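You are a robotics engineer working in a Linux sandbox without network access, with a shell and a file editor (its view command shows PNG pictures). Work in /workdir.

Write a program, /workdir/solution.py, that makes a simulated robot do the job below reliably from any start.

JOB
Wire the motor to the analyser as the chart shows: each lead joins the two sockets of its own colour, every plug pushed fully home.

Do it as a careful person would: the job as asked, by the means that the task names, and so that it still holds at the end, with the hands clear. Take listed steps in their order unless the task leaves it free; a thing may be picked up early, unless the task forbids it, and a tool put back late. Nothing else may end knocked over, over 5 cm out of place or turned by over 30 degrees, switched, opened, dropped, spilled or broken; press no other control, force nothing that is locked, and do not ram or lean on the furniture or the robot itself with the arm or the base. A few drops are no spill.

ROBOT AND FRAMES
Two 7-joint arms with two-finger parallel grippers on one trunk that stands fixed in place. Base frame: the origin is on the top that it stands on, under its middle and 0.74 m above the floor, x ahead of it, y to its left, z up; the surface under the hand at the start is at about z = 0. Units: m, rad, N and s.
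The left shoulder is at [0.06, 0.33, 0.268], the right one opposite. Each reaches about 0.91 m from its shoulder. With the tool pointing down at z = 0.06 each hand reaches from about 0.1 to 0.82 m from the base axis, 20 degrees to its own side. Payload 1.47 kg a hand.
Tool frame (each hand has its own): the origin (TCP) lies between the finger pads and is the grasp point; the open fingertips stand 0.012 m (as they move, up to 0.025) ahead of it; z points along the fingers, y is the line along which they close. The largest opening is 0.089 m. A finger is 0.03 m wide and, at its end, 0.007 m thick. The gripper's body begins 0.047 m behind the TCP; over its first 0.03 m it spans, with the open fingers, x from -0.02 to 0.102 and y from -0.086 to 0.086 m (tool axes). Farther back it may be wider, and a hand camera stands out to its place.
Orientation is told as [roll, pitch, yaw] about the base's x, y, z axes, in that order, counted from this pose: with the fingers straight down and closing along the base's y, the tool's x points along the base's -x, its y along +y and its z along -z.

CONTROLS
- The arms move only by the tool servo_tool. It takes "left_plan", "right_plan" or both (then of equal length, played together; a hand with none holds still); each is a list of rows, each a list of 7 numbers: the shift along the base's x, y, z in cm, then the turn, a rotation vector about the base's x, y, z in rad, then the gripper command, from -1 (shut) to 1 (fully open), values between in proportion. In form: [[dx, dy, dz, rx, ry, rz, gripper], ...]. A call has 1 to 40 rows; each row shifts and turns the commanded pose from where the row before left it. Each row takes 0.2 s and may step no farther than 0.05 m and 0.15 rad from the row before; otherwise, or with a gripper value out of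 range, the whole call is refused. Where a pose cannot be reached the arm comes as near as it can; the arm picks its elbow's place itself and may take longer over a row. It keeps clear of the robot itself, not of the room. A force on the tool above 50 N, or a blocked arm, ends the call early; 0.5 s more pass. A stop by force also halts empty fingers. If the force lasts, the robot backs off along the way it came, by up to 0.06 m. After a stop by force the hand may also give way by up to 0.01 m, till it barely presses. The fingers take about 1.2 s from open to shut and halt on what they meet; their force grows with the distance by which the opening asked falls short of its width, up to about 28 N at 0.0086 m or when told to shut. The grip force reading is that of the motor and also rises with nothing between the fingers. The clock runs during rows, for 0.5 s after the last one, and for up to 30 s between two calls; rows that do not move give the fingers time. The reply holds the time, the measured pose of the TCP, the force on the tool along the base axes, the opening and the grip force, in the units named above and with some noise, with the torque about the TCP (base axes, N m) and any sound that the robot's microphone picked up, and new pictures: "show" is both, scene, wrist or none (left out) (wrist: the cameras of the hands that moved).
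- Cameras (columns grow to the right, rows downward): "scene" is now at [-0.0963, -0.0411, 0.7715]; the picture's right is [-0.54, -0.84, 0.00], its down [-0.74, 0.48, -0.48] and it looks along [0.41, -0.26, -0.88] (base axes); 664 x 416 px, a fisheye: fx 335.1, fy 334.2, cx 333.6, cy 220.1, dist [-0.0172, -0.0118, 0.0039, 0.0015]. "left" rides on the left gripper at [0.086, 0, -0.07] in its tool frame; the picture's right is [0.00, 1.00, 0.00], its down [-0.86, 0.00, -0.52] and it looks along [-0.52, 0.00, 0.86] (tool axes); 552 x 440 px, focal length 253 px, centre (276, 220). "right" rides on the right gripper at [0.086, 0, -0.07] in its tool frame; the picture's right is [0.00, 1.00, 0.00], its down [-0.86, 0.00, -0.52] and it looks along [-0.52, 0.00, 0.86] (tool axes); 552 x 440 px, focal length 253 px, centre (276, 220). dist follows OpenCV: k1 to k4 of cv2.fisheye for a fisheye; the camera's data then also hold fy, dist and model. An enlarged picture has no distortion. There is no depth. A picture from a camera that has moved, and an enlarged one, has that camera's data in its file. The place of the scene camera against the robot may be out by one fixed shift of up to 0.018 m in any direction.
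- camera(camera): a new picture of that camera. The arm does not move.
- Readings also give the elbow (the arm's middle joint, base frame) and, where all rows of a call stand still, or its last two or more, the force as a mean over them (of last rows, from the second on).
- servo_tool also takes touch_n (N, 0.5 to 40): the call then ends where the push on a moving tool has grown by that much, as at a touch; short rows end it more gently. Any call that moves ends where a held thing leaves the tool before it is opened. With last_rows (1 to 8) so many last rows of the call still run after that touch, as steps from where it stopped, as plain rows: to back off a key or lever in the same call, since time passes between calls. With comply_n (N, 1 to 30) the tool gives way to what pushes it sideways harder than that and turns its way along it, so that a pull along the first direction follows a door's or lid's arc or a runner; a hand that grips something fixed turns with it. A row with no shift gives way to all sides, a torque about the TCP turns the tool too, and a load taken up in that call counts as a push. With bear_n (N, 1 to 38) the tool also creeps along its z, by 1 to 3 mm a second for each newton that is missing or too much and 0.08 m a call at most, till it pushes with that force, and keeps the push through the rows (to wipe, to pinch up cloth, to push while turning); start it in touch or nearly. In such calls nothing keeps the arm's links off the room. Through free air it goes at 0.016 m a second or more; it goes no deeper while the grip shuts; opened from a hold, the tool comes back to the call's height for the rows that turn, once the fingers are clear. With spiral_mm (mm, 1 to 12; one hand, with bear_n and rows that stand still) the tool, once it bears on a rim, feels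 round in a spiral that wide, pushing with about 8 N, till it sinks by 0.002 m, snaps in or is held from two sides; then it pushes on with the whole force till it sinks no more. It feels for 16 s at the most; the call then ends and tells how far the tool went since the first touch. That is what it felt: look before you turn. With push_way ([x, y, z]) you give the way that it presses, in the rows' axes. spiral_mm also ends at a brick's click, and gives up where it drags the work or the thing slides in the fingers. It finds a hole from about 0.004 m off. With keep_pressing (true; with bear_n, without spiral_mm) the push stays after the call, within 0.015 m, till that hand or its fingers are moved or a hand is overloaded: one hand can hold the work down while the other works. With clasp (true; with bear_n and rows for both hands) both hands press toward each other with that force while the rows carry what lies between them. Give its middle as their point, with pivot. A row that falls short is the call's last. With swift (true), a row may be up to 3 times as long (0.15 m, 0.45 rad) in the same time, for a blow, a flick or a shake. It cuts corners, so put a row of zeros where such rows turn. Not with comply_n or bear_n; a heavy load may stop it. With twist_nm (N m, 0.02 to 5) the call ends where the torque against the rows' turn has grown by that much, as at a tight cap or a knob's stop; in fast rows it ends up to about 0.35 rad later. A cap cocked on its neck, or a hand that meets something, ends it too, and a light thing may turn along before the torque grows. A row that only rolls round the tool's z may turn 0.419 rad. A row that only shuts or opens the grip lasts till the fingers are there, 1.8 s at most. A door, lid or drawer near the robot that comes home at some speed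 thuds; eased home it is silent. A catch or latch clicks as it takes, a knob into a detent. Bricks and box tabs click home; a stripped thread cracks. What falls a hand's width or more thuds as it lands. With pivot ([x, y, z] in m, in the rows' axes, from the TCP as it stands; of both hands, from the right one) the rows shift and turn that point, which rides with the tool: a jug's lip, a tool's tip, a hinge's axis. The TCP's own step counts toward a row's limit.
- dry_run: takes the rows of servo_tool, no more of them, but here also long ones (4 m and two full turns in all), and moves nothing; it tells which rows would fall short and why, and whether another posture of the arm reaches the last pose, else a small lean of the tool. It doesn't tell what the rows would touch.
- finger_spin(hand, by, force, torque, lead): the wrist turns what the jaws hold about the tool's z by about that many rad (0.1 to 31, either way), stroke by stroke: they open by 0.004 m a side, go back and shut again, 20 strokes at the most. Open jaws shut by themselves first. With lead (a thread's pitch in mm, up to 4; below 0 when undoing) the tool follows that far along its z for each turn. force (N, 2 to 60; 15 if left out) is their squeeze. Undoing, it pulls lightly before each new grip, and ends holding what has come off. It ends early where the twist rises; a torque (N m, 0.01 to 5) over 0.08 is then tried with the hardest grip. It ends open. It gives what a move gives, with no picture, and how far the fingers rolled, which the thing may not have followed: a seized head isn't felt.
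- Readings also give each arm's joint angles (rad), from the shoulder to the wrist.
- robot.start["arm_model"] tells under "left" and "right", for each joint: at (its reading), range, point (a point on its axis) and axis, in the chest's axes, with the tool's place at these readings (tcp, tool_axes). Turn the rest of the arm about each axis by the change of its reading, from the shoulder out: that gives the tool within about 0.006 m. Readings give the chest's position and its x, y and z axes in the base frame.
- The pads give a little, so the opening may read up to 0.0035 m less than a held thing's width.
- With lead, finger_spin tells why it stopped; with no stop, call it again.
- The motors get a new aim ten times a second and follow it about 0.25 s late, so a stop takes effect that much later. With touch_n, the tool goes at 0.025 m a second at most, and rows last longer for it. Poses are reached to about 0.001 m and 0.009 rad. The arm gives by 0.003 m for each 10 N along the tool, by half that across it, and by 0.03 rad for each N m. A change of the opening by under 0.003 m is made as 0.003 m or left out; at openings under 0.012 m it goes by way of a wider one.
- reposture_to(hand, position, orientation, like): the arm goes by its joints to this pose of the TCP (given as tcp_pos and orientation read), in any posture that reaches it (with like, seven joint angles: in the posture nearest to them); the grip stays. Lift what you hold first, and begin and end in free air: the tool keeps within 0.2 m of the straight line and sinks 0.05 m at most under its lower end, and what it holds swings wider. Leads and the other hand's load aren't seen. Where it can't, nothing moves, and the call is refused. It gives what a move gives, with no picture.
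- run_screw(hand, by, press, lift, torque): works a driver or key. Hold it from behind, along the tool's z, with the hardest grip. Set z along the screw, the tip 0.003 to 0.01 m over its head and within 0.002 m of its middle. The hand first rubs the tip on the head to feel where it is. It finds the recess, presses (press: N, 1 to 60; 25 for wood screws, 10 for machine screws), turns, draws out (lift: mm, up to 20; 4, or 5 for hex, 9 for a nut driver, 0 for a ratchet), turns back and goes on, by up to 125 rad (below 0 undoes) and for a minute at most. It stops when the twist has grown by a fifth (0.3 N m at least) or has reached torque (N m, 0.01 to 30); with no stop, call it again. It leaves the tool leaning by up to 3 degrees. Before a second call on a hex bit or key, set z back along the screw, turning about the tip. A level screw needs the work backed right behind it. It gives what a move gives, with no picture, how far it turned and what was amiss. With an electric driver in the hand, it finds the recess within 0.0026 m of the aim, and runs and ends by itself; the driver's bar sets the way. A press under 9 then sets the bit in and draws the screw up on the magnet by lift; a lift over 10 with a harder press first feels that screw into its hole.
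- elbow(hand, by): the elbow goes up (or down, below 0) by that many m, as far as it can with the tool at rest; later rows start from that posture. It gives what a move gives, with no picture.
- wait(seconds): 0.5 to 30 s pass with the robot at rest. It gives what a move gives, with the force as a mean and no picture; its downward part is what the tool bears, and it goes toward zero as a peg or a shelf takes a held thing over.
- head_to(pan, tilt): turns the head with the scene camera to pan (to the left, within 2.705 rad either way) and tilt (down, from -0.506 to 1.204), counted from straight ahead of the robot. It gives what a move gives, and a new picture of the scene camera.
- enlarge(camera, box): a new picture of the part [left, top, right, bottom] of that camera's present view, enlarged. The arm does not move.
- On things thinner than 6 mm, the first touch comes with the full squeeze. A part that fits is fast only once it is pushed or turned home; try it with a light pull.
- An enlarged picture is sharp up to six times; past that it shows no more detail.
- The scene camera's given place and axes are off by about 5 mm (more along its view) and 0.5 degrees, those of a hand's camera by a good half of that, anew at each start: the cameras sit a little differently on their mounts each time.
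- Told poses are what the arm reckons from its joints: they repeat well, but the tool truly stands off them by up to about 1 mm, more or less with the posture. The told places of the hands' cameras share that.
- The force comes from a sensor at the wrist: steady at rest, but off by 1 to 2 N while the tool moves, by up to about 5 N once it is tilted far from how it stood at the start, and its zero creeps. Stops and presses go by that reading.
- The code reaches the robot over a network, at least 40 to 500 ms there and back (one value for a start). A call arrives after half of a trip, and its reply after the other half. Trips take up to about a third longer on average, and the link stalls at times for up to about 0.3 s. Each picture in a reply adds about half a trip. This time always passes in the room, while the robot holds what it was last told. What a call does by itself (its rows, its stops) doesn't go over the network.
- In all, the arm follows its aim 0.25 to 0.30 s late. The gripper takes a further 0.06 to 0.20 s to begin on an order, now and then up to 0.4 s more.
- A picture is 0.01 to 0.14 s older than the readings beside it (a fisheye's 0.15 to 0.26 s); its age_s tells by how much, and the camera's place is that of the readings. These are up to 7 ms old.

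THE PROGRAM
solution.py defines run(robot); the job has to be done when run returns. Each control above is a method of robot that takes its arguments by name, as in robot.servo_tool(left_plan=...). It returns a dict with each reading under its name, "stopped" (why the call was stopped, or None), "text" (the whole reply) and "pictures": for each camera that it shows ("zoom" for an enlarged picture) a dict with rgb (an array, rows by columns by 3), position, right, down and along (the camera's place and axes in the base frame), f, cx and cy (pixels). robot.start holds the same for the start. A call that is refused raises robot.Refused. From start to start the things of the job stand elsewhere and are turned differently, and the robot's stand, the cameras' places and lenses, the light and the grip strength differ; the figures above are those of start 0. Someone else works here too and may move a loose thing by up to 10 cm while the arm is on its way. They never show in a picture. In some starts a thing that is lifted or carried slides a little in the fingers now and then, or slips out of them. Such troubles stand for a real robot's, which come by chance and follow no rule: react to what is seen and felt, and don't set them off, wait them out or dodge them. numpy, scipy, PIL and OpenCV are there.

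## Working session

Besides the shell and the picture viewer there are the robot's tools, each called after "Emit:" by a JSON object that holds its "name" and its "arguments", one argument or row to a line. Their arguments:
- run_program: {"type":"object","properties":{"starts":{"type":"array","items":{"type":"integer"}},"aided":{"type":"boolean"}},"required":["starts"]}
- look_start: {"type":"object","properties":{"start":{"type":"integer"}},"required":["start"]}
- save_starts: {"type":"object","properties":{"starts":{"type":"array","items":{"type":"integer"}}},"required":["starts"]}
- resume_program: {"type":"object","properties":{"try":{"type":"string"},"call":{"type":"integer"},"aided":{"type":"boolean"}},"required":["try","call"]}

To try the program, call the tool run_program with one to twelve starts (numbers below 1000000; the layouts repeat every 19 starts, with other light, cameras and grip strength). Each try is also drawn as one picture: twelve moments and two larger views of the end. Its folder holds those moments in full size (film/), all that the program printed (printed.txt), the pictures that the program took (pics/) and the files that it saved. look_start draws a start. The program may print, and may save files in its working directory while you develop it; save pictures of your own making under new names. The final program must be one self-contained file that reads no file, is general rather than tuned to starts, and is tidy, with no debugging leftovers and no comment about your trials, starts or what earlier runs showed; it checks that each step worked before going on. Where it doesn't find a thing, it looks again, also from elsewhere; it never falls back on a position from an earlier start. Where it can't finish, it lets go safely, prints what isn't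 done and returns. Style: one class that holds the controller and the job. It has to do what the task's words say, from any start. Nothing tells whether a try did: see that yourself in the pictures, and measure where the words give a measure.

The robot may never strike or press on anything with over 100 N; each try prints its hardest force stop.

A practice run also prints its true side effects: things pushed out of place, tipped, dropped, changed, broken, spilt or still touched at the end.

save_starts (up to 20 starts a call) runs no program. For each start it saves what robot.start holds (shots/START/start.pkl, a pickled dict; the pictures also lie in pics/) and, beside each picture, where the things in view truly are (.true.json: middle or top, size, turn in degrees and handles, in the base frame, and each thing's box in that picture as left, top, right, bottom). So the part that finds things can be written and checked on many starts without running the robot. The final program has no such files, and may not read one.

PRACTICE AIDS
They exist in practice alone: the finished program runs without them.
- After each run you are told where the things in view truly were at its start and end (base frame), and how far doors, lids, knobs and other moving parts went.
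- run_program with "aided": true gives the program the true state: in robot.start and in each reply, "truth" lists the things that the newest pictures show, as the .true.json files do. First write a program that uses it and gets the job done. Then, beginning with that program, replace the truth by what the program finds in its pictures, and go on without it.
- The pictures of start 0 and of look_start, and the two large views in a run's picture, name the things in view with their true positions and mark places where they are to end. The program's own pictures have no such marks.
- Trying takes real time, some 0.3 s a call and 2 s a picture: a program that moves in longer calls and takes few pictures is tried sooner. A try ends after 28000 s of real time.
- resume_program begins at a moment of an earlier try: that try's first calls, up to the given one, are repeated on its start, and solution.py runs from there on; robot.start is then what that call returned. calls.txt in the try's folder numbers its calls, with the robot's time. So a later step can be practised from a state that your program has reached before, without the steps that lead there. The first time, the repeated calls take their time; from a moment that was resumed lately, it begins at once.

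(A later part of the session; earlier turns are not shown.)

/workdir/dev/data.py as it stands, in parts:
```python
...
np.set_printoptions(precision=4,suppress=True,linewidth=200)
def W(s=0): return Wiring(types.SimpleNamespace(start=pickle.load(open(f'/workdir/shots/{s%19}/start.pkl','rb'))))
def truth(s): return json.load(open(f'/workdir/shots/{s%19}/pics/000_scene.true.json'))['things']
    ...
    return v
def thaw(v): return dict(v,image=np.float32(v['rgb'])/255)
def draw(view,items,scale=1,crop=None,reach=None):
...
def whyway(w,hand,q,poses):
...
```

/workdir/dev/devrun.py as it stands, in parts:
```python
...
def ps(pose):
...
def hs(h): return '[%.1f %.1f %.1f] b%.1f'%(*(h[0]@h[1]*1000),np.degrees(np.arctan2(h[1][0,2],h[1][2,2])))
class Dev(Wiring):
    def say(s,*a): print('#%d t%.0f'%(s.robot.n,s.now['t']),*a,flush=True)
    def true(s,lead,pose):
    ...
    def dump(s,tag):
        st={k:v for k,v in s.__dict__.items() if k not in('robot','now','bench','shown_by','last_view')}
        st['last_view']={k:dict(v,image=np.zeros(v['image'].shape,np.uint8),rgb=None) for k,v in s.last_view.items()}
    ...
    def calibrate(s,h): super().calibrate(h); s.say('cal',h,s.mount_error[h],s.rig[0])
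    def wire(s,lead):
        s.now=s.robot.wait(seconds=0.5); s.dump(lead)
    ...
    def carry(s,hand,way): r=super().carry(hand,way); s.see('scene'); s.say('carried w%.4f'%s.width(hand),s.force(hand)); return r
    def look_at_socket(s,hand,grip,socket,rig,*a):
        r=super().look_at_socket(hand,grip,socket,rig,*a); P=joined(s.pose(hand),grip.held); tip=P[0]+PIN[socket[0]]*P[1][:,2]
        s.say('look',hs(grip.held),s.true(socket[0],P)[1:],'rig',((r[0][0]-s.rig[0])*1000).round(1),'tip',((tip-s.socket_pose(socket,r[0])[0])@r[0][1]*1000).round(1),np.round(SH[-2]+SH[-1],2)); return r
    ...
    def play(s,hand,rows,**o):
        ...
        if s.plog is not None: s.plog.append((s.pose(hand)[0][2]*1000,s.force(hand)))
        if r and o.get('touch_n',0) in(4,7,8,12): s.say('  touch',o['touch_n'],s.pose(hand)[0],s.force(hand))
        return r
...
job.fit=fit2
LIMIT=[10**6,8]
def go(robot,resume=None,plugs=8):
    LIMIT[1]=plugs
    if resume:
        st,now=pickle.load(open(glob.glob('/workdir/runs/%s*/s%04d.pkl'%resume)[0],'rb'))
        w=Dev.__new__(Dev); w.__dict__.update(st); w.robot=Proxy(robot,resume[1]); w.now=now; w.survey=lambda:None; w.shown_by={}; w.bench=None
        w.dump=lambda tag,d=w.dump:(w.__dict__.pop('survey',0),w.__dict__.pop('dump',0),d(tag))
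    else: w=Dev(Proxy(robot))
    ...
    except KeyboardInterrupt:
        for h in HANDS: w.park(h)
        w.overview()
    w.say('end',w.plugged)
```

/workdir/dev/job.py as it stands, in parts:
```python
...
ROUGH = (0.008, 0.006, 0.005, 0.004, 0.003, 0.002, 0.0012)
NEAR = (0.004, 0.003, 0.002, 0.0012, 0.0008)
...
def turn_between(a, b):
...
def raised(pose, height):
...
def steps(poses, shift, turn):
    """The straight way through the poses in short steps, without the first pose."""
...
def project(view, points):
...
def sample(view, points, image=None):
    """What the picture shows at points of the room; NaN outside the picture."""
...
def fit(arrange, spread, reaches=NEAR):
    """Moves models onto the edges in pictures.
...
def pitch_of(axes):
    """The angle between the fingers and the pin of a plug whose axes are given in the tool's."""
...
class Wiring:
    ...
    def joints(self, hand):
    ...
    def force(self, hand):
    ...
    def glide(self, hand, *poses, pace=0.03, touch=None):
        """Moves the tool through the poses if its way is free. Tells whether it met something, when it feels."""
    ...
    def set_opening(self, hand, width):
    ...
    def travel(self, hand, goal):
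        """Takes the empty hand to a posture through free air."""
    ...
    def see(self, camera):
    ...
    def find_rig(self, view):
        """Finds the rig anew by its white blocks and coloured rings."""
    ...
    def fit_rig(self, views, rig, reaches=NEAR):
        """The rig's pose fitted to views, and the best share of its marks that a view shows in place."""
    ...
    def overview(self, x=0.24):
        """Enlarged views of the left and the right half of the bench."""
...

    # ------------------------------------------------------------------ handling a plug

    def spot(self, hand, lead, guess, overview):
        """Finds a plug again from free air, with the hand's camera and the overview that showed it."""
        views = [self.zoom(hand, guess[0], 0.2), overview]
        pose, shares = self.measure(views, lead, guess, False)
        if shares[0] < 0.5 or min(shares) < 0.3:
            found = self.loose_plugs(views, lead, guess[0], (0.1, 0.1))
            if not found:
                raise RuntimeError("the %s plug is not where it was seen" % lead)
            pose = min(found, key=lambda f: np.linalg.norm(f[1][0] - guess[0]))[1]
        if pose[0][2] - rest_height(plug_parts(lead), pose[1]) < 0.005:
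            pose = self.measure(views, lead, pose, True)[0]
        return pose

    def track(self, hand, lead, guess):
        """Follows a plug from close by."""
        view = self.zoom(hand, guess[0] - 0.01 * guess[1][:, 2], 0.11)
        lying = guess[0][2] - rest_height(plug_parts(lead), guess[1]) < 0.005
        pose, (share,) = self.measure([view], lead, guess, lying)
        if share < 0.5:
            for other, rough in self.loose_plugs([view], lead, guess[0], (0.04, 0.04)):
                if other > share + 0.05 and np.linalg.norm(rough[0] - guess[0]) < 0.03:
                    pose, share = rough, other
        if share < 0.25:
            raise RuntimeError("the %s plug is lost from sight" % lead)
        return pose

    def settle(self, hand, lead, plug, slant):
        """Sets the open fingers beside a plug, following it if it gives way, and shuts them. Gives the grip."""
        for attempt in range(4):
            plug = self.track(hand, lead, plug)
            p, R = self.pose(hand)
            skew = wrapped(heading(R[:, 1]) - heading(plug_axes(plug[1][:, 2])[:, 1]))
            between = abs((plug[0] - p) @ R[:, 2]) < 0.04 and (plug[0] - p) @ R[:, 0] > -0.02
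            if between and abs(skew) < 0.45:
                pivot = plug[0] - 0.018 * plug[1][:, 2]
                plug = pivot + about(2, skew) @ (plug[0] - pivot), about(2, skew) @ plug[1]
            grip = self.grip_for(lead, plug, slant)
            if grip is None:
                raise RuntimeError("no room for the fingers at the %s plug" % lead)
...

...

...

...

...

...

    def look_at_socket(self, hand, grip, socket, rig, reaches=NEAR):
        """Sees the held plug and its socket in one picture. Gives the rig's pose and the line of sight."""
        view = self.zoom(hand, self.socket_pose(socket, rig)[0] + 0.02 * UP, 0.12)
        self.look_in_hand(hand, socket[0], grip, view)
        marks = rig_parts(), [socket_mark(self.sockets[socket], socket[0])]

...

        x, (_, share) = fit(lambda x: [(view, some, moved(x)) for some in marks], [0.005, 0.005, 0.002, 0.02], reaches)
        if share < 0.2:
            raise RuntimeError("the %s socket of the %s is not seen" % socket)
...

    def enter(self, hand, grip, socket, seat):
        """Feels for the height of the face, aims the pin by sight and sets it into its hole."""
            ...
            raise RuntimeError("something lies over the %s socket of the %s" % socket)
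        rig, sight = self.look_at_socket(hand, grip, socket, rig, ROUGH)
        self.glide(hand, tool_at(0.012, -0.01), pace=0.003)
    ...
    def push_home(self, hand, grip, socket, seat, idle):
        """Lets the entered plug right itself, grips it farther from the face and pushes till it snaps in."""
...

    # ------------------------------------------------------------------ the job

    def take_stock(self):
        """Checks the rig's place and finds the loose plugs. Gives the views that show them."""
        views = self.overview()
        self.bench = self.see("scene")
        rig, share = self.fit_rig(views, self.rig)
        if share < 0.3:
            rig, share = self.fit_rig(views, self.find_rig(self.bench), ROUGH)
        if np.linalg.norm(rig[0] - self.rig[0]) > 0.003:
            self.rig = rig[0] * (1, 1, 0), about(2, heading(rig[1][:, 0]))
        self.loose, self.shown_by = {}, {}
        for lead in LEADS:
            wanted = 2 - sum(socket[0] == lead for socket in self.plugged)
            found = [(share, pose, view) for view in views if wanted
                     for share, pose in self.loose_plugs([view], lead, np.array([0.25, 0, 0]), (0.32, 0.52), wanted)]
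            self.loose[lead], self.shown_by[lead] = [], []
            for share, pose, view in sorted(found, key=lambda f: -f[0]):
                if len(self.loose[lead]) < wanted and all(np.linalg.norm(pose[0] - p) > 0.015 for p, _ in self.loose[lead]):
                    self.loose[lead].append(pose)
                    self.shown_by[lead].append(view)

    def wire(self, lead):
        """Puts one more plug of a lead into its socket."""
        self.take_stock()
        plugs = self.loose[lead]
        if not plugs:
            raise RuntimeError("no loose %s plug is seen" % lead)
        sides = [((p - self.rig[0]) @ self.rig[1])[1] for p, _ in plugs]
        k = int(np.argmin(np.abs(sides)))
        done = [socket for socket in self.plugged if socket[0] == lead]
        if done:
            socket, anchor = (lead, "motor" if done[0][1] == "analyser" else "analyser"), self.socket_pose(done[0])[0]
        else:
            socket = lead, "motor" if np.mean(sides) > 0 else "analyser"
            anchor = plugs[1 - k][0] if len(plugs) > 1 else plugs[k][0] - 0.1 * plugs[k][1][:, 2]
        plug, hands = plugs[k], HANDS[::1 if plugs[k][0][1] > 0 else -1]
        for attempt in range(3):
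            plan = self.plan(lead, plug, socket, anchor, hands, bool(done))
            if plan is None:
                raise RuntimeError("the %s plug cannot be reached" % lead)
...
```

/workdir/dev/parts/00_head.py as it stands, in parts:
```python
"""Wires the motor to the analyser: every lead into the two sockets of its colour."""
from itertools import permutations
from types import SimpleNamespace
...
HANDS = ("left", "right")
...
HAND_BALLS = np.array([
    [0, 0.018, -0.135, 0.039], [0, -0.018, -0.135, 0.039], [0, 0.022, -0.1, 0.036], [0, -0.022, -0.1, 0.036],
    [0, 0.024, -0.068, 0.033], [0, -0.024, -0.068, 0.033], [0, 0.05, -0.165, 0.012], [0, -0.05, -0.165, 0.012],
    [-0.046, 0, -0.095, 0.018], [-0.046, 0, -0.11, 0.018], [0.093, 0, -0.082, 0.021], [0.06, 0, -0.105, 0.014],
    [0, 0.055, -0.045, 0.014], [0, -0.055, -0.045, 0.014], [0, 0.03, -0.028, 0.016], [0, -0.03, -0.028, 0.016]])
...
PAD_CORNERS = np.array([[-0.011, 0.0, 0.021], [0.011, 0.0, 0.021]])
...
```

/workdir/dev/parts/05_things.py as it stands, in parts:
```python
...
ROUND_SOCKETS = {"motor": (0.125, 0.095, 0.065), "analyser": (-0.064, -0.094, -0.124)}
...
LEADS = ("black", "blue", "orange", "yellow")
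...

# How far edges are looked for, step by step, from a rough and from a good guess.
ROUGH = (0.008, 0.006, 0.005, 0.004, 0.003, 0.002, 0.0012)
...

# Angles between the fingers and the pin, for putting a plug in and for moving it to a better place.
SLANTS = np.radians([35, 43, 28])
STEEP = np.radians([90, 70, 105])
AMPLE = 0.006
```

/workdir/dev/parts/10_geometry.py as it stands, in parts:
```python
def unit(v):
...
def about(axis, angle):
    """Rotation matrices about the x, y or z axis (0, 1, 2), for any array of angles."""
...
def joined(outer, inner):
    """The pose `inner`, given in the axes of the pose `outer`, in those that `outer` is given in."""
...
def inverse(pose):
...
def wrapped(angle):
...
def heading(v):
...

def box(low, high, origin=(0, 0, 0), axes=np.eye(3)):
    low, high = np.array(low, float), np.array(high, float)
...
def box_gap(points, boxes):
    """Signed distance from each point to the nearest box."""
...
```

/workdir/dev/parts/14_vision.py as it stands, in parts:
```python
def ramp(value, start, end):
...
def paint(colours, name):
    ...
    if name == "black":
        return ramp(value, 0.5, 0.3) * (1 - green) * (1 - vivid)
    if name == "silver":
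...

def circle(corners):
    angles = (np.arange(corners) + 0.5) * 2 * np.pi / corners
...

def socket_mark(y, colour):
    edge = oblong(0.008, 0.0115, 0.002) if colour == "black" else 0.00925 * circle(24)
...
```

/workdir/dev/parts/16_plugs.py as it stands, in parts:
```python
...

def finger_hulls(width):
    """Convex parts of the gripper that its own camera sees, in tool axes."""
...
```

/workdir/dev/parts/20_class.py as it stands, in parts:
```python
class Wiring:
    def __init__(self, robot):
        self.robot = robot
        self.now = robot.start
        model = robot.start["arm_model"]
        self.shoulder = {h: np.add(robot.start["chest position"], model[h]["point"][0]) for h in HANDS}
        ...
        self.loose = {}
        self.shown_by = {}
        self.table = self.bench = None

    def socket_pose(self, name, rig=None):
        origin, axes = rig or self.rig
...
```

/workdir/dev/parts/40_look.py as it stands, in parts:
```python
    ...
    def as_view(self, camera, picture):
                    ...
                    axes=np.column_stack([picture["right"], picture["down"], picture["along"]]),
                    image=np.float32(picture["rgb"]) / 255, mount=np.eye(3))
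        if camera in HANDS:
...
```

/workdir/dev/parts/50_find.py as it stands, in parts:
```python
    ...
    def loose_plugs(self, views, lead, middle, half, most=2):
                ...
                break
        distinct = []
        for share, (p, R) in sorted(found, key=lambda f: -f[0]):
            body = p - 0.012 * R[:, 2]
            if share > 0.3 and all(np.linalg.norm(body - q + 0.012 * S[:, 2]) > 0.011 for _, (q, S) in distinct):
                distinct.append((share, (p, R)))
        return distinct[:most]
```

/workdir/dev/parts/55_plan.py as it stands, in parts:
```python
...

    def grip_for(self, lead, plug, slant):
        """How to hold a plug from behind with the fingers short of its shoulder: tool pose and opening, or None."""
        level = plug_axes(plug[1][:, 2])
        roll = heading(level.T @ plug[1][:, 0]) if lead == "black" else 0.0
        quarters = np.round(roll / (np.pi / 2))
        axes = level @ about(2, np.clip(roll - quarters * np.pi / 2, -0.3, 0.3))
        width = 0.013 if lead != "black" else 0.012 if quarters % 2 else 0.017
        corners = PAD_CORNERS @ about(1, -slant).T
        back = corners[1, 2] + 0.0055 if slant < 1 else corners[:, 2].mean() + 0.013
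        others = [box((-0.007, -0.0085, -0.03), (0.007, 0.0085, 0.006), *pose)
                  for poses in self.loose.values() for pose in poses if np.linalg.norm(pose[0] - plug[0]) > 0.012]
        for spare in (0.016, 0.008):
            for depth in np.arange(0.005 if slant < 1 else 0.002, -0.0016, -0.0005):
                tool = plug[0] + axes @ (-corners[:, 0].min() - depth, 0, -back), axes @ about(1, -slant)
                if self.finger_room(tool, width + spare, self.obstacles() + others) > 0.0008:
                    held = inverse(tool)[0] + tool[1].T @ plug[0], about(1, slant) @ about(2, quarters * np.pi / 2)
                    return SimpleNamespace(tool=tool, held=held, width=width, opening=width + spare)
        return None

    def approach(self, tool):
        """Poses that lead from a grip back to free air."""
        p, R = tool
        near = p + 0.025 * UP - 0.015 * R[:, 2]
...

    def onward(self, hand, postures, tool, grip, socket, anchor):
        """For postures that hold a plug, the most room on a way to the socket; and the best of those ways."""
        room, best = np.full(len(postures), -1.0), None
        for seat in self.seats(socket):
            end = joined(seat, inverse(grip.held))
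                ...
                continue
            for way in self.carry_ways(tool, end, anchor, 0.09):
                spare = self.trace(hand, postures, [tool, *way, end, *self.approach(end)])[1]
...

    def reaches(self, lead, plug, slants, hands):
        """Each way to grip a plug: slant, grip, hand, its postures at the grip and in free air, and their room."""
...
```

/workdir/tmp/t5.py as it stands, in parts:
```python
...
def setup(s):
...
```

View /workdir/tmp/m.png

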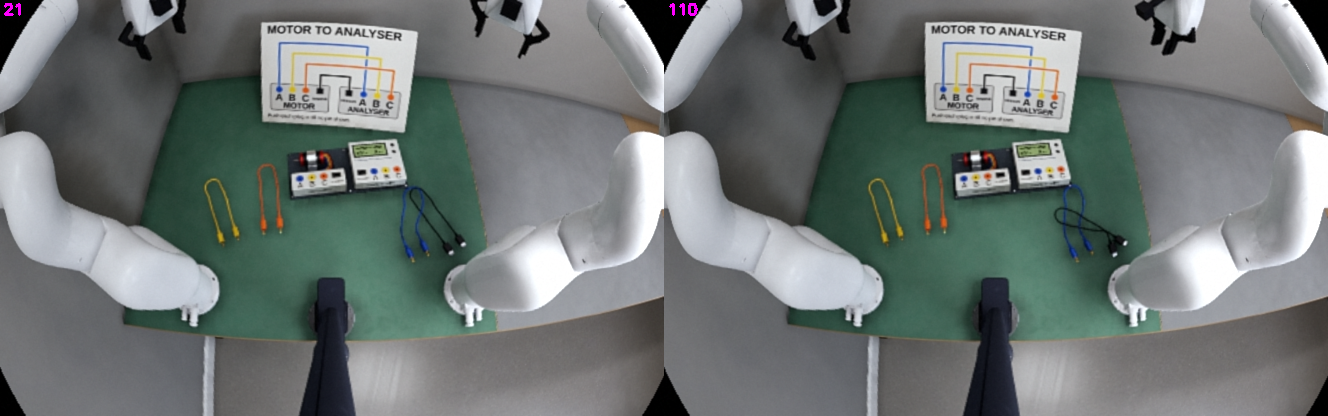

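```bash
cd /workdir/dev/parts; python3 - <<'EOF'
import re
def sub(f,a,b,n=1):
    s=open(f).read(); assert s.count(a)>=1,(f,a); open(f,'w').write(s.replace(a,b) if n==0 else s.replace(a,b,n))
sub('00_head.py','from itertools import permutations','from itertools import islice, permutations')
sub('05_things.py','''# Angles between the fingers and the pin, for putting a plug in and for moving it to a better place.
SLANTS = np.radians([35, 43, 28])
STEEP = np.radians([90, 70, 105])
AMPLE = 0.006
''','''# Angles between the fingers and the pin, for putting a plug in and for moving it to a better place.
# Below zero, the hand is turned half round.
SLANTS = np.radians([35, 43, 28])
STEEP = np.radians([90, 70, 105])
ANY_SLANT = np.radians([90, -90, 70, -110, 110, -70, 50, -130])
AMPLE = 0.006

MOST_SETBACKS = 9

''')
sub('14_vision.py','''        return ramp(value, 0.5, 0.3) * (1 - green) * (1 - vivid)''','''        return ramp(value, 0.5, 0.33) * (1 - green) * (1 - vivid)''')
sub('14_vision.py','''def circle(corners):''','''def levelled(rgb):
    """A picture's colours as if it were exposed for the green table."""
    image = np.float32(rgb) / 255
    coarse = image[::6, ::6]
    table = coarse[paint(coarse, "green") > 0.8][:, 1]
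    return image * float(np.clip(0.45 / np.median(table), 0.5, 1.6)) if len(table) > 100 else image


def circle(corners):''')
sub('14_vision.py','''def socket_mark(y, colour):''','''def telling_parts(lead):
    """Two sets of parts that show where a held plug is. A black plug's rear face gleams and is left out."""
    body, boot, pin = plug_parts(lead)
    if lead != "black":
        return [body, boot, pin], [pin]
    front = np.maximum(body[0], (-1, -1, -0.014)), lead
    return [front, pin], [front]


def socket_mark(y, colour):''')
sub('40_look.py','image=np.float32(picture["rgb"]) / 255','image=levelled(picture["rgb"])')
sub('20_class.py','''        self.shown_by = {}
''','''        self.shown_by = {}
        self.setbacks = dict.fromkeys(LEADS, 0)
        self.tried = []
''')
sub('20_class.py','''        self.now = robot.start
''','''        self.troubles = (RuntimeError, ValueError, cv2.error, robot.Refused)
        self.now = robot.start
''')
sub('10_geometry.py','''def box(low, high''','''def nearest_hands(point):
    return HANDS if point[1] > 0 else HANDS[::-1]


def best_of(plans):
    """The first plan with ample room, else the roomiest one that has any."""
    best = None
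    for plan in plans:
        if plan.room > (best.room + 0.002 if best else 0):
            best = plan
            if best.room > AMPLE:
                break
    return best


def box(low, high''')
sub('16_plugs.py','''def finger_hulls(width):''','''def is_lying(lead, plug):
    return plug[0][2] - rest_height(plug_parts(lead), plug[1]) < 0.005


def swung(plug, angle):
    """A plug turned about the vertical through the rear of its body."""
    pivot = plug[0] - 0.018 * plug[1][:, 2]
    return pivot + about(2, angle) @ (plug[0] - pivot), about(2, angle) @ plug[1]


def finger_hulls(width):''')
open('50_find.py','a').write('''
    def spot(self, views, lead, guess):
        """The pose of a plug that was seen near a guess, from a close view and an older one; or None."""
        pose, shares = self.measure(views, lead, guess, False)
        if shares[0] < 0.5 or min(shares) < 0.3:
            found = [pose for _, pose in self.loose_plugs(views, lead, guess[0], (0.06, 0.06))]
            if not found:
                return None
            pose = min(found, key=lambda pose: np.linalg.norm(pose[0] - guess[0]))
        return self.measure(views, lead, pose, True)[0] if is_lying(lead, pose) else pose

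    def close_views(self, target, size, count):
        """Up to `count` views of a place, each from another side."""
        views = []
        for hand in nearest_hands(target):
            for yaw in np.pi * np.array([1, 0.5, -0.5, 0.75, -0.75, 0]):
                if len(views) < count and self.look_from(hand, target, yaw):
                    views.append(self.zoom(hand, target, size))
            self.park(hand)
        return views

    def inspect(self, lead):
        """Measures a lead's loose plugs from close by, and searches round the rig if there are none. Gives the view."""
        guesses = self.loose[lead]
        if guesses:
            places = np.array([p for p, _ in guesses])
            for view in self.close_views(places.mean(0), 0.2 + np.ptp(places, axis=0).max(), 1):
                spotted = [self.spot([view, old], lead, guess) for guess, old in zip(guesses, self.shown_by[lead])]
                self.loose[lead] = distinct([pose for pose in spotted if pose])
                if self.loose[lead]:
                    return view
        for offset in np.roll(HIDING_PLACES, self.setbacks[lead], 0):
            target = self.rig[0] + self.rig[1] @ offset
            views = self.close_views(target, 0.35, 2)
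            found = self.loose_plugs(views, lead, target, (0.16, 0.16), len(self.open_sockets(lead))) if views else []
            self.loose[lead] = [pose for share, pose in found if share > 0.45]
            if self.loose[lead]:
                return views[0]
        raise RuntimeError("no loose %s plug is seen" % lead)

    def is_covered(self, lead):
        """Whether the overview shows a lead in pieces, as when another one lies on it."""
        views = self.shown_by[lead]
        if len(views) < 2:
            return True
        pieces = cv2.connectedComponents(np.uint8(paint(views[0]["image"], lead) > 0.3))[1]
        bodies = project(views[0], np.array([p - 0.005 * R[:, 2] for p, R in self.loose[lead]]))
        columns, rows = bodies.astype(int).clip(0, np.array(pieces.shape[::-1]) - 1).T
        first, second = pieces[rows, columns]
        return first != second or first == 0
''')
sub('50_find.py','''        distinct = []
        for share, (p, R) in sorted(found, key=lambda f: -f[0]):
            body = p - 0.012 * R[:, 2]
            if share > 0.3 and all(np.linalg.norm(body - q + 0.012 * S[:, 2]) > 0.011 for _, (q, S) in distinct):
                distinct.append((share, (p, R)))
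        return distinct[:most]
''','''        return distinct(sorted((f for f in found if f[0] > 0.3), key=lambda f: -f[0]), lambda f: f[1])[:most]
''')
sub('16_plugs.py','''def swung(plug''','''def distinct(finds, pose_of=lambda find: find):
    """The finds without those that repeat the plug of an earlier one."""
    bodies = [p - 0.012 * R[:, 2] for p, R in map(pose_of, finds)]
    return [find for k, find in enumerate(finds) if all(np.linalg.norm(bodies[k] - b) > 0.011 for b in bodies[:k])]


def swung(plug''')
sub('05_things.py','''# How far edges''','''# Places round the rig, in its axes, at which a lost plug is looked for.
HIDING_PLACES = np.array([(-0.1, 0.1, 0), (-0.1, -0.1, 0), (0.05, 0.2, 0), (0.05, -0.2, 0), (0.08, 0, 0),
                          (-0.15, 0.3, 0), (-0.15, -0.3, 0)])

# How far edges''')
sub('20_class.py','''    def socket_pose(''','''    def open_sockets(self, lead):
        return [(lead, block) for block in ROUND_SOCKETS if (lead, block) not in self.plugged]

    def socket_pose(''')

s=open('55_plan.py').read()
head=s[:s.index('    def grip_for')]
mid=s[s.index('    def approach'):s.index('    def reaches')]
open('55_plan.py','w').write(head+'''    def grip_for(self, lead, plug, slant):
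        """How to hold a plug at a slant, from behind with the fingers short of its shoulder; or None."""
        level = plug_axes(plug[1][:, 2])
        roll = heading(level.T @ plug[1][:, 0]) if lead == "black" else 0.0
        on_edge = np.round(roll / (np.pi / 2)) % 2
        axes = level @ about(2, np.clip(wrapped(4 * roll) / 4, -0.3, 0.3))
        width = 0.013 if lead != "black" else 0.012 if on_edge else 0.017
        corners = PAD_CORNERS @ about(1, -abs(slant)).T
        back = corners[1, 2] + 0.0055 if abs(slant) < 1 else corners[:, 2].mean() + 0.013
        turn = axes @ about(2, np.pi * (slant < 0)) @ about(1, -slant)
        others = [box((-0.007, -0.0085, -0.03), (0.007, 0.0085, 0.006), *pose)
                  for poses in self.loose.values() for pose in poses if np.linalg.norm(pose[0] - plug[0]) > 0.012]
        for spare in (0.016, 0.008):
            for depth in np.arange(0.005 if abs(slant) < 1 else 0.002, -0.0016, -0.0005):
                tool = plug[0] + axes @ (-corners[:, 0].min() - depth, 0, -back), turn
                if self.finger_room(tool, width + spare, self.obstacles() + others) > 0.0008:
                    held = joined(inverse(tool), (plug[0], axes))
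                    return SimpleNamespace(tool=tool, held=(held[0], held[1] @ about(2, on_edge * np.pi / 2)),
                                           roll=on_edge * np.pi / 2, width=width, opening=width + spare)
        return None

'''+mid+'''    def reaches(self, lead, plug, slants):
        """Each way to grip a plug: slant, grip, hand, its postures at the grip and in free air, and their room."""
        for slant in slants:
            if (lead, slant) in [(name, used) for name, used, p in self.tried if np.linalg.norm(p - plug[0]) < 0.015]:
                continue
            grip = self.grip_for(lead, plug, slant)
            for hand in nearest_hands(plug[0]) if grip else ():
                postures = self.postures(hand, *grip.tool, step=0.12)
                postures = postures[self.clearance(hand, postures) > 0]
                starts, spare = self.trace(hand, postures, [grip.tool, *self.approach(grip.tool)])
                spare = np.minimum(spare, self.free_air(hand, starts))
                if (spare > 0).any():
                    yield slant, grip, hand, postures[spare > 0], starts[spare > 0], spare[spare > 0]

    def stages(self, lead, task, roll):
        """Poses on the free table in which a plug can be gripped from behind, the least strained first."""
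        places = level_grid((0.28, 0.02, rest_height(plug_parts(lead), about(0, np.pi / 2) @ about(2, roll + np.pi / 2))),
                            (0.3, 0.48), 0.03).reshape(-1, 3)
        round_it = places[:, None] + np.c_[0.028 * circle(12), np.zeros(12)] * np.array([1, 0.5] * 6)[:, None]
        free = (box_gap(places, self.obstacles()) > 0.035) & (box_gap(places, [self.table]) < -0.04)
        free &= paint(sample(self.bench, round_it), "green").min(1) > 0.3
        places, yaws = np.repeat(places[free], 16, 0), np.tile(np.arange(16) * np.pi / 8, free.sum())
        axes = about(2, yaws) @ plug_axes(np.array([1.0, 0, 0]))
        grip = self.grip_for(lead, (np.array([0.3, 0, 1.0]), plug_axes(np.array([1.0, 0, 0]))), SLANTS[0])
        hand = np.vstack([HAND_BALLS, [0, 0, -0.18, 0.06], [0, 0, -0.26, 0.08]])
        balls = places[:, None] + (hand[:, :3] - grip.held[0]) @ grip.held[1] @ np.swapaxes(axes, 1, 2)
        room = (box_gap(balls, self.obstacles()) - hand[:, 3]).min(1)
        to_anchor = (task.anchor - places + 0.06 * axes[:, :, 2]) * (1, 1, 0)
        bend = np.arccos(np.clip(-(unit(to_anchor) * axes[:, :, 2]).sum(1), -1, 1))
        span = np.linalg.norm(to_anchor, axis=1)
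        strain = np.linalg.norm(places - task.plug[0], axis=1) + 0.04 * np.abs(wrapped(yaws - heading(task.plug[1][:, 2])))
        strain += (0.08 * bend + np.abs(span - 0.16)) * task.tied - 2 * np.minimum(room, 0.04)
        good = np.flatnonzero((room > 0.015) & ((span < 0.21) | (not task.tied)))
        chosen = []
        for k in good[np.argsort(strain[good])]:
            if all(np.linalg.norm(places[k] - places[j]) + 0.1 * abs(wrapped(yaws[k] - yaws[j])) > 0.07 for j in chosen):
                chosen.append(k)
                yield places[k], axes[k] @ about(2, roll)

    def offer(self, task, hand, slant, starts, room, stage=None, let_go=False):
        k = self.easiest(hand, starts, 3 * room).argmax()
        return SimpleNamespace(**vars(task), hand=hand, slant=slant, start=starts[k], room=room[k], stage=stage, let_go=let_go)

    def direct_plans(self, lead, task, plug):
        """Plans that take a plug from behind and bring it straight to its socket."""
        for slant, grip, hand, postures, starts, spare in self.reaches(lead, plug, SLANTS):
            yield self.offer(task, hand, slant, starts, np.minimum(spare, self.onward(hand, postures, grip.tool, grip, task)[0]))

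    def staged_plans(self, lead, task, let_go):
        """Plans that first take a plug from above to a better place, and there change the grip or let it go."""
        options = list(islice(self.reaches(lead, task.plug, ANY_SLANT if let_go else STEEP), 3))
        for stage in islice(self.stages(lead, task, options[0][1].roll), 25) if options else ():
            second = self.grip_for(lead, stage, SLANTS[0])
            if not second or let_go and not all(
                    best_of(self.direct_plans(lead, task, swung(stage, angle))) for angle in (0, -0.35, 0.35)):
                continue
            for slant, grip, hand, postures, starts, spare in options:
                down = joined(stage, inverse(grip.held))
                for way in self.carry_ways(grip.tool, down, None, 0.07):
                    after = self.approach(down) if let_go else [second.tool]
                    ends, room = self.trace(hand, postures, [grip.tool, *way, down, *after])
                    room = np.minimum(room, spare)
                    if room.max() > 0 and not let_go:
                        on = self.onward(hand, ends[room > 0], second.tool, second, task)[0]
                        room[room > 0] = np.minimum(room[room > 0], on)
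                    yield self.offer(task, hand, slant, starts, room, stage, let_go)

    def tasks(self, lead):
        """What may be done next with a lead: which plug goes to which socket, and where the cord's other end is."""
        def side(plug):
            return (plug[0] - self.rig[0]) @ self.rig[1][:, 1]

        plugs, sockets = sorted(self.loose[lead], key=lambda plug: abs(side(plug))), self.open_sockets(lead)
        socket = sockets[0 if sum(map(side, plugs)) > 0 else -1]
        ends = [self.socket_pose(other)[0] for other in self.plugged if other[0] == lead] or [p for p, _ in plugs[::-1]]
        if len(sockets) > len(plugs):
            ends = [plugs[0][0] - 0.1 * plugs[0][1][:, 2]]
        return [SimpleNamespace(plug=plug, socket=socket, anchor=end, tied=len(sockets) == 1) for plug, end in zip(plugs, ends)]

    def plan(self, lead):
        """The simplest way to get on with a lead, with the plug nearer to the rig if that can be done."""
        tasks = self.tasks(lead)
        kinds = [kind for task in tasks for kind in (self.direct_plans(lead, task, task.plug), self.staged_plans(lead, task, False))]
        for plans in kinds + [self.staged_plans(lead, task, True) for task in tasks]:
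            plan = best_of(plans)
            if plan:
                return plan
        raise RuntimeError("the %s plug cannot be reached" % lead)
''')
sub('55_plan.py','def onward(self, hand, postures, tool, grip, socket, anchor):','def onward(self, hand, postures, tool, grip, task):')
sub('55_plan.py','for seat in self.seats(socket):','for seat in self.seats(task.socket):')
sub('55_plan.py','self.carry_ways(tool, end, anchor, 0.09)','self.carry_ways(tool, end, task.anchor, 0.09)')
EOF
```

```text
(no output)
```

```bash
cd /workdir/dev/parts; python3 - <<'EOF'
def sub(f,a,b):
    s=open(f).read(); assert s.count(a)==1,(f,a,s.count(a)); open(f,'w').write(s.replace(a,b))
sub('55_plan.py','''        places = level_grid((0.28, 0.02, rest_height(plug_parts(lead), about(0, np.pi / 2) @ about(2, roll + np.pi / 2))),
                            (0.3, 0.48), 0.03).reshape(-1, 3)
''','''        flat = plug_axes(np.array([1.0, 0, 0]), roll)
        places = level_grid((0.28, 0.02, rest_height(plug_parts(lead), flat)), (0.3, 0.48), 0.03).reshape(-1, 3)
''')
sub('55_plan.py','axes = about(2, yaws) @ plug_axes(np.array([1.0, 0, 0]))','axes = about(2, yaws) @ flat')
sub('55_plan.py','(np.array([0.3, 0, 1.0]), plug_axes(np.array([1.0, 0, 0])))','(np.array([0.3, 0, 1.0]), flat)')
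sub('55_plan.py','yield places[k], axes[k] @ about(2, roll)','yield places[k], axes[k]')
s=open('60_handle.py').read()
tail=s[s.index('    def look_at_socket'):]
open('60_handle.py','w').write('''
    # ------------------------------------------------------------------ handling a plug

    def track(self, hand, lead, guess):
        """Follows a plug from close by."""
        view = self.zoom(hand, guess[0] - 0.01 * guess[1][:, 2], 0.11)
        pose, (share,) = self.measure([view], lead, guess, is_lying(lead, guess))
        if share < 0.5:
            for other, rough in self.loose_plugs([view], lead, guess[0], (0.04, 0.04)):
                if other > share + 0.05 and np.linalg.norm(rough[0] - guess[0]) < 0.03:
                    pose, share = rough, other
        if share < 0.25:
            raise RuntimeError("the %s plug is lost from sight" % lead)
        return pose

    def settle(self, hand, lead, plug, slant):
        """Sets the open fingers beside a plug, following it if it gives way. Gives the plug's pose and the grip."""
        for _ in range(4):
            plug = self.track(hand, lead, plug)
            p, R = self.pose(hand)
            skew = wrapped(2 * (heading(R[:, 1]) - heading(plug_axes(plug[1][:, 2])[:, 1]))) / 2
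            between = abs((plug[0] - p) @ R[:, 2]) < 0.04 and (plug[0] - p) @ R[:, 0] > -0.02
            if between and abs(skew) < 0.45:
                plug = swung(plug, skew)
            grip = self.grip_for(lead, plug, slant)
            if grip is None:
                raise RuntimeError("no room for the fingers at the %s plug" % lead)
            miss = (grip.tool[0] - p) @ plug_axes(plug[1][:, 2])
            if (np.abs(miss) < (0.0015, 0.003, 0.0012)).all() and np.linalg.norm(turn_between(R, grip.tool[1])) < 0.12:
                return plug, grip
            self.glide(hand, raised(grip.tool, 0.003), grip.tool, pace=0.003, touch=7)
        raise RuntimeError("the fingers do not get beside the %s plug" % lead)

    def shut_on(self, hand, lead, plug, grip):
        """Shuts the fingers on a plug and notes how they hold it."""
        self.set_opening(hand, 0.0)
        grip.width = self.width(hand)
        if not 0.0105 < grip.width < (0.0185 if lead == "black" else 0.0148):
            raise RuntimeError("the fingers have not shut on the %s plug" % lead)
        p, R = joined(inverse(self.pose(hand)), plug)
        grip.roll = np.pi / 2 if lead == "black" and grip.width < 0.0145 else 0.0
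        grip.held = p * (1, 0, 1), about(1, pitch_of(R)) @ about(2, grip.roll + np.pi * (R[0, 2] < 0))

    def fetch(self, hand, lead, plug, slant):
        """Comes down from free air and grips a plug."""
        grip = self.grip_for(lead, plug, slant)
        if grip is None:
            raise RuntimeError("no room for the fingers at the %s plug" % lead)
        self.set_opening(hand, grip.opening)
        near, far = self.approach(grip.tool)
        self.glide(hand, far, raised(near, 0.03))
        self.glide(hand, near, pace=0.005, touch=10)
        plug, grip = self.settle(hand, lead, plug, slant)
        self.shut_on(hand, lead, plug, grip)
        return grip

    def look_in_hand(self, hand, lead, grip, view, slides=(0,)):
        """Measures anew how far the held plug has slid and swung between the pads."""
        tool, free = self.pose(hand), about(1, pitch_of(grip.held[1]))
        found = []
        for slide in slides:
            def held(x):
                turn, pivot = about(1, x[3]), grip.held[0] - 0.018 * free[:, 2]
                return pivot + free @ (x[:3] + (0, 0, slide)) + turn @ (grip.held[0] - pivot), turn @ grip.held[1]

            x, shares = fit(lambda x: [(view, parts, joined(tool, held(x))) for parts in telling_parts(lead)],
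                            [0.0005, 0.0015, 0.003, 0.03])
            found.append((shares, held(x)))
        shares, pose = max(found, key=lambda f: sum(f[0]))
        if max(shares) < 0.2:
            raise RuntimeError("the %s plug is not seen in the fingers" % lead)
        grip.held = pose

    def carry(self, hand, grip, way):
        self.trail = [self.pose(hand), *way]
        if self.glide(hand, *way, pace=0.02, touch=12):
            raise RuntimeError("the lead is caught")
        if self.width(hand) < grip.width - 0.002:
            raise RuntimeError("the plug has slipped out of the fingers")

    def lay_down(self, hand, grip, stage, after):
        """Carries the held plug to a place on the table, by the way that best allows the poses after that."""
        tool = self.pose(hand)
        down = joined((stage[0], plug_axes(stage[1][:, 2], grip.roll)), inverse(grip.held))
        ways = [[*way, raised(down, 0.012)] for way in self.carry_ways(tool, down, None, 0.07)]
        self.carry(hand, grip, max(ways, key=lambda way: self.trace(hand, self.joints(hand), [tool, *way, *after])[1][0]))
        self.glide(hand, raised(down, -0.001), pace=0.002, touch=6)
        self.trail = None

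    def change_grip(self, hand, lead, grip):
        """With the fingers close round the laid plug, turns about their lowest corner to hold it from behind."""
        corner = PAD_CORNERS[0]
        for _ in range(3):
            p, R = joined(self.pose(hand), grip.held)
            axes = plug_axes(unit(R[:, 2] * (1, 1, 0)), grip.roll)
            plug = np.r_[p[:2], rest_height(plug_parts(lead), axes)], axes
            better = self.grip_for(lead, plug, SLANTS[0])
            if better is None:
                break
            if np.linalg.norm(better.tool[0] - self.pose(hand)[0]) < 0.002:
                return grip
            self.set_opening(hand, grip.width + 0.0035)
            ends = [(p + R @ corner, R) for p, R in (self.pose(hand), better.tool)]
            self.glide(hand, *((p - R @ corner, R) for p, R in steps(ends, 0.01, 0.12)), pace=0.005, touch=12)
            grip = better
            self.shut_on(hand, lead, plug, grip)
            self.look_in_hand(hand, lead, grip, self.zoom(hand, plug[0], 0.11), SLIDES)
        raise RuntimeError("the %s plug does not stay in its place" % lead)

'''+tail)
sub('60_handle.py','''    def look_at_socket(self, hand, grip, socket, rig, reaches=NEAR):''','''    def look_at_socket(self, hand, grip, socket, rig, first=False):''')
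sub('60_handle.py','''        self.look_in_hand(hand, socket[0], grip, view)
        marks''','''        self.look_in_hand(hand, socket[0], grip, view, SLIDES if first else (0,))
        marks''')
sub('60_handle.py','''[0.005, 0.005, 0.002, 0.02], reaches)''','''[0.005, 0.005, 0.002, 0.02],
                            ROUGH if first else NEAR)''')
sub('60_handle.py','self.look_at_socket(hand, grip, socket, rig, ROUGH)','self.look_at_socket(hand, grip, socket, rig, first=True)')
sub('05_things.py','''
# Angles between''','''
# How far a plug may have slid along itself in the fingers.
SLIDES = (0, -0.006, 0.006)

# Angles between''')
open('70_job.py','w').write('''
    # ------------------------------------------------------------------ the job

    def take_stock(self):
        """Checks the rig's place and finds the loose plugs in an overview."""
        views = self.overview()
        self.bench = self.see("scene")
        rig, share = self.fit_rig(views, self.rig)
        if share < 0.3:
            rig, share = self.fit_rig(views, self.find_rig(self.bench), ROUGH)
        if np.linalg.norm(rig[0] - self.rig[0]) > 0.003:
            self.rig = rig[0] * (1, 1, 0), about(2, heading(rig[1][:, 0]))
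        for lead in LEADS:
            wanted = len(self.open_sockets(lead))
            found = [(share, pose, view) for view in views if wanted
                     for share, pose in self.loose_plugs([view], lead, np.array([0.25, 0, 0]), (0.32, 0.52), wanted)]
            found = distinct(sorted(found, key=lambda f: -f[0]), lambda f: f[1])[:wanted]
            self.loose[lead], self.shown_by[lead] = [f[1] for f in found], [f[2] for f in found]

    def next_lead(self):
        """The lead to go on with: one that is half done, else one that lies on top. Setbacks put it off."""
        waiting = [lead for lead in LEADS if self.open_sockets(lead) and self.setbacks[lead] < MOST_SETBACKS]
        return min(waiting, default=None,
                   key=lambda lead: (self.setbacks[lead] // 3, len(self.open_sockets(lead)), self.is_covered(lead)))

    def wire(self, lead):
        """Puts one more plug of a lead into its socket, or at least into a better place."""
        view = self.inspect(lead)
        plan = self.plan(lead)
        hand = plan.hand
        self.tried.append((lead, plan.slant, plan.plug[0]))
        self.travel(hand, plan.start)
        plug = self.spot([self.zoom(hand, plan.plug[0], 0.2), view], lead, plan.plug)
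        if plug is None or np.linalg.norm(plug[0] - plan.plug[0]) > 0.012:
            raise RuntimeError("the %s plug is not where it was seen" % lead)
        grip = self.fetch(hand, lead, plug, plan.slant)
        if plan.let_go:
            self.lay_down(hand, grip, plan.stage, [])
            self.setbacks[lead] += 1
            return
        if plan.stage:
            self.lay_down(hand, grip, plan.stage, [self.grip_for(lead, plan.stage, SLANTS[0]).tool])
            self.loose[lead] = [other for other in self.loose[lead] if other is not plan.plug]
            grip = self.change_grip(hand, lead, grip)
        room, best = self.onward(hand, self.joints(hand)[None], self.pose(hand), grip, plan)
        if room[0] < -0.004:
            raise RuntimeError("no way to the socket")
        way, seat = best
        self.carry(hand, grip, way)
        idle = self.enter(hand, grip, plan.socket, seat)
        self.trail = None
        self.push_home(hand, grip, plan.socket, seat, idle)
        self.plugged.append(plan.socket)

    def put_back(self, hand):
        """Lays a plug that is being carried back where it was taken."""
        trail, self.trail = self.trail, None
        if trail and self.width(hand) > 0.01:
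            passed = np.argmin([np.linalg.norm(p - self.pose(hand)[0]) for p, _ in trail])
            if not self.glide(hand, *trail[passed:0:-1], raised(trail[0], 0.01), pace=0.02, touch=12):
                self.glide(hand, trail[0], pace=0.002, touch=6)

    def let_go(self, hand):
        self.set_opening(hand, max(self.width(hand) + 0.008, 0.02))

    def attempt(self, step, *arguments):
        """Runs a step and tells whether it worked."""
        try:
            step(*arguments)
        except self.troubles as trouble:
            print("setback:", trouble)
            return False
        return True

    def clear_hands(self):
        for hand in HANDS:
            if self.opening[hand] == 0:
                self.attempt(self.put_back, hand)
                self.attempt(self.let_go, hand)
            self.attempt(self.withdraw, hand)

    def run(self):
        if any(self.attempt(self.survey) for _ in range(3)):
            while any(self.attempt(self.take_stock) for _ in range(3)) and self.next_lead():
                lead = self.next_lead()
                self.setbacks[lead] += not self.attempt(self.wire, lead)
                self.clear_hands()
        for hand in HANDS:
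            self.attempt(self.park, hand)
        for lead in LEADS:
            for socket in self.open_sockets(lead):
                print("not done: the %s plug in the %s" % socket)


def run(robot):
    Wiring(robot).run()
''')
EOF
cd /workdir; ./build.sh; python3 - <<'EOF'
def sub(f,a,b):
    s=open(f).read(); assert s.count(a)==1,(f,a,s.count(a)); open(f,'w').write(s.replace(a,b))
f='dev/devrun.py'
s=open(f).read()
a=s.index('    def wire(s,lead):'); b=s.index('    def look_at_socket')
s=s[:a]+'''    def attempt(s,step,*a):
        def f(*a):
            try: step(*a)
            except s.troubles as e:
                s.say('FAIL',type(e).__name__[:3],e,[f.name+':%d'%f.lineno for f in traceback.extract_tb(e.__traceback__) if 'job.py' in f.filename]); s.see('scene'); raise
        return super().attempt(f,*a)
    def take_stock(s,*a):
        s.now=s.robot.wait(seconds=0.5); s.dump('')
        t=time.process_time(); r=super().take_stock(*a); s.say('stock',' '.join('%s%d%s'%(k[:3],len(v),'c'*bool(len(v)==2 and s.is_covered(k))) for k,v in s.loose.items()),'%.1fs'%(time.process_time()-t))
        if s.robot.n>=LIMIT[0] or len(s.plugged)>=LIMIT[1] or sum(s.setbacks.values())>LIMIT[2]: raise KeyboardInterrupt
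    def plan(s,lead):
        t=time.process_time()
        for p in s.loose[lead]: s.say('  seen',lead,ps(p),s.true(lead,p))
        r=super().plan(lead)
        s.say('plan',r.socket,ps(r.plug),(r.hand,round(np.degrees(r.slant)),round(r.room*1000),r.stage and ps(r.stage),'LETGO'*r.let_go),'%.1fs'%(time.process_time()-t)); return r
    def measure(s,*a,**k): r=super().measure(*a,**k); s.sh=np.round(r[1],2); return r
    def spot(s,views,lead,*a): r=super().spot(views,lead,*a); s.say('spot',r and ps(r),s.sh,r and s.true(lead,r)); return r
    def track(s,hand,lead,*a): r=super().track(hand,lead,*a); s.say('track',ps(r),s.sh,s.true(lead,r)); return r
    def shut_on(s,hand,lead,plug,r): super().shut_on(hand,lead,plug,r); s.say('gripped w%.4f'%r.width,hs(r.held),s.pose(hand)[0])
    def change_grip(s,hand,lead,g):
        s.say('laid',s.pose(hand)[0]); g=super().change_grip(hand,lead,g); s.say('regripped',hs(g.held),s.true(lead,joined(s.pose(hand),g.held))); return g
    def carry(s,hand,grip,way): r=super().carry(hand,grip,way); s.see('scene'); s.say('carried w%.4f'%s.width(hand),s.force(hand)); return r
'''+s[b:]
s=s.replace("def look_at_socket(s,hand,grip,socket,rig,*a):\n        r=super().look_at_socket(hand,grip,socket,rig,*a)","def look_at_socket(s,hand,grip,socket,rig,**a):\n        r=super().look_at_socket(hand,grip,socket,rig,**a)")
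s=s.replace("in(4,7,8,12)",">0").replace("LIMIT=[10**6,8]","LIMIT=[10**6,9,6]").replace("def go(robot,resume=None,plugs=8):\n    LIMIT[1]=plugs","def go(robot,resume=None,plugs=9,setbacks=6):\n    LIMIT[1:]=plugs,setbacks")
s=s.replace("not in('robot','now','bench','shown_by','last_view')","not in('robot','now','bench','shown_by','last_view','troubles')")
s=s.replace("w.bench=None\n","w.bench=None; w.troubles=(RuntimeError,ValueError,cv2.error,robot.Refused)\n")
s=s.replace("""        for h in HANDS: w.park(h)
        w.overview()
""","""        pass
""")
s=s.replace("w.say('end',w.plugged)","w.say('end',len(w.plugged),w.setbacks)")
open(f,'w').write(s)
sub('dev/data.py',"def thaw(v): return dict(v,image=np.float32(v['rgb'])/255)","def thaw(v): return dict(v,image=levelled(v['rgb']))")
sub('dev/data.py',"types.SimpleNamespace(start=","types.SimpleNamespace(Refused=KeyError,start=")
EOF
python3 tmp/t21.py | grep black
cat > tmp/t12.py <<'EOF'
exec(open('tmp/t5.py').read().split("if __name__")[0])
def P(p,h,t=0): return np.array(p),plug_axes(np.array([np.cos(h)*np.cos(t),np.sin(h)*np.cos(t),-np.sin(t)]))
def reason(w,lead,plug,slants=STEEP):
    out=[]
    for sl in slants:
        g=w.grip_for(lead,plug,sl)
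        if not g: out.append('nogrip'); continue
        best=None
        for h in HANDS:
            Q=w.postures(h,*g.tool,step=0.12)
            if not len(Q): continue
            st,sp=w.trace(h,Q,[g.tool,*w.approach(g.tool)]); fa=w.free_air(h,st); m=np.minimum(sp,fa); k=m.argmax()
            if best is None or m[k]>best[0]: best=(m[k],h[0]+':'+(whyway(w,h,Q[k],[g.tool,*w.approach(g.tool)]) if sp[k]<=fa[k] else 'air%.0f'%(fa[k]*1000)))
        out.append(best[1] if best else 'noik')
    return out
def world(s):
    w=setup(s); w.bench=dict(position=np.array([0.3,0,2.]),axes=np.diag([1.,-1,-1]),f=10,cx=50,cy=50,image=np.tile(np.float32([.2,.5,.3]),(100,100,1))); w.table=box((-0.1,-0.40,-1),(0.7,0.53,1)); return w
if __name__=='__main__':
  for s in map(int,sys.argv[1:]):
    w=world(s); out=[]; t=time.time()
    for lead in LEADS:
        try:
            r=w.plan(lead); o=' %s%s%s%.0f/%.0f'%('io'[r.plug is not w.tasks(lead)[0].plug],r.hand[0],'L' if r.let_go else 'S' if r.stage else 'D',np.degrees(r.slant),r.room*1000)
        except RuntimeError: o=' ---%s'%[(p[0][:2].round(2),reason(w,lead,p)) for p in w.loose[lead]]
        out.append(lead[:3]+o)
    print(s,' | '.join(out),'%.0fs'%(time.time()-t),flush=True)
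EOF
python3 tmp/t12.py $(seq 0 18)
```

```text
022_start0 black [(np.float64(0.85), [0.15, -0.24]), (np.float64(0.81), [0.14, -0.2]), (np.float64(0.34), [0.3, -0.21])] [[215, 239], [222, 234], [226, 242]]
022_start1 black [(np.float64(0.86), [0.18, -0.39]), (np.float64(0.86), [0.19, -0.34])] [[6, 6], [122, 122], [165, 165]]
022_start13 black [(np.float64(0.75), [0.16, -0.29]), (np.float64(0.75), [0.18, -0.33])] [[188, 157], [168, 127], [154, 109]]
0 bla irD43/12 | blu irS90/10 | ora ilD43/4 | yel ilD28/5 2s
1 bla irD35/12 | blu irS70/10 | ora ilD35/8 | yel ilD35/12 1s
2 bla irS70/10 | blu irS90/8 | ora ilS90/8 | yel ilD35/12 2s
3 bla irD35/12 | blu irD35/12 | ora ilS105/3 | yel ilS90/4 8s
4 bla irD35/12 | blu irD43/5 | ora ilS90/10 | yel ilD35/12 1s
5 bla irD35/12 | blu irS70/7 | ora ilS90/3 | yel irS70/1 7s
6 bla irD35/12 | blu irD35/12 | ora ilD35/12 | yel ilD35/7 0s
7 bla irD35/12 | blu orL70/10 | ora ilS90/7 | yel ilS70/10 10s
8 bla irS70/10 | blu irS70/4 | ora olD43/1 | yel ilD43/6 3s
9 bla irD35/12 | blu irD43/10 | ora ilS70/8 | yel ilD35/9 1s
10 bla irD43/4 | blu irS90/8 | ora ilS90/9 | yel ilD28/5 1s
11 bla irS70/10 | blu irS90/8 | ora ilD35/9 | yel ilD43/12 1s
12 bla irD35/12 | blu irS70/10 | ora ilD35/12 | yel ilD28/5 1s
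13 bla irD35/12 | blu irD35/11 | ora ilS90/8 | yel ilD35/12 0s
14 bla irD35/12 | blu irS70/10 | ora ilS70/10 | yel olD35/9 2s
15 bla irD35/12 | blu irD43/2 | ora ilS70/7 | yel ilS70/10 2s
16 bla irD35/12 | blu irS90/10 | ora orD35/12 | yel ilS70/7 3s
17 bla irD35/12 | blu irD43/12 | ora ilD43/1 | yel ilD28/3 1s
18 bla irD35/12 | blu irS70/6 | ora ilD43/0 | yel ilD35/0 1s
```

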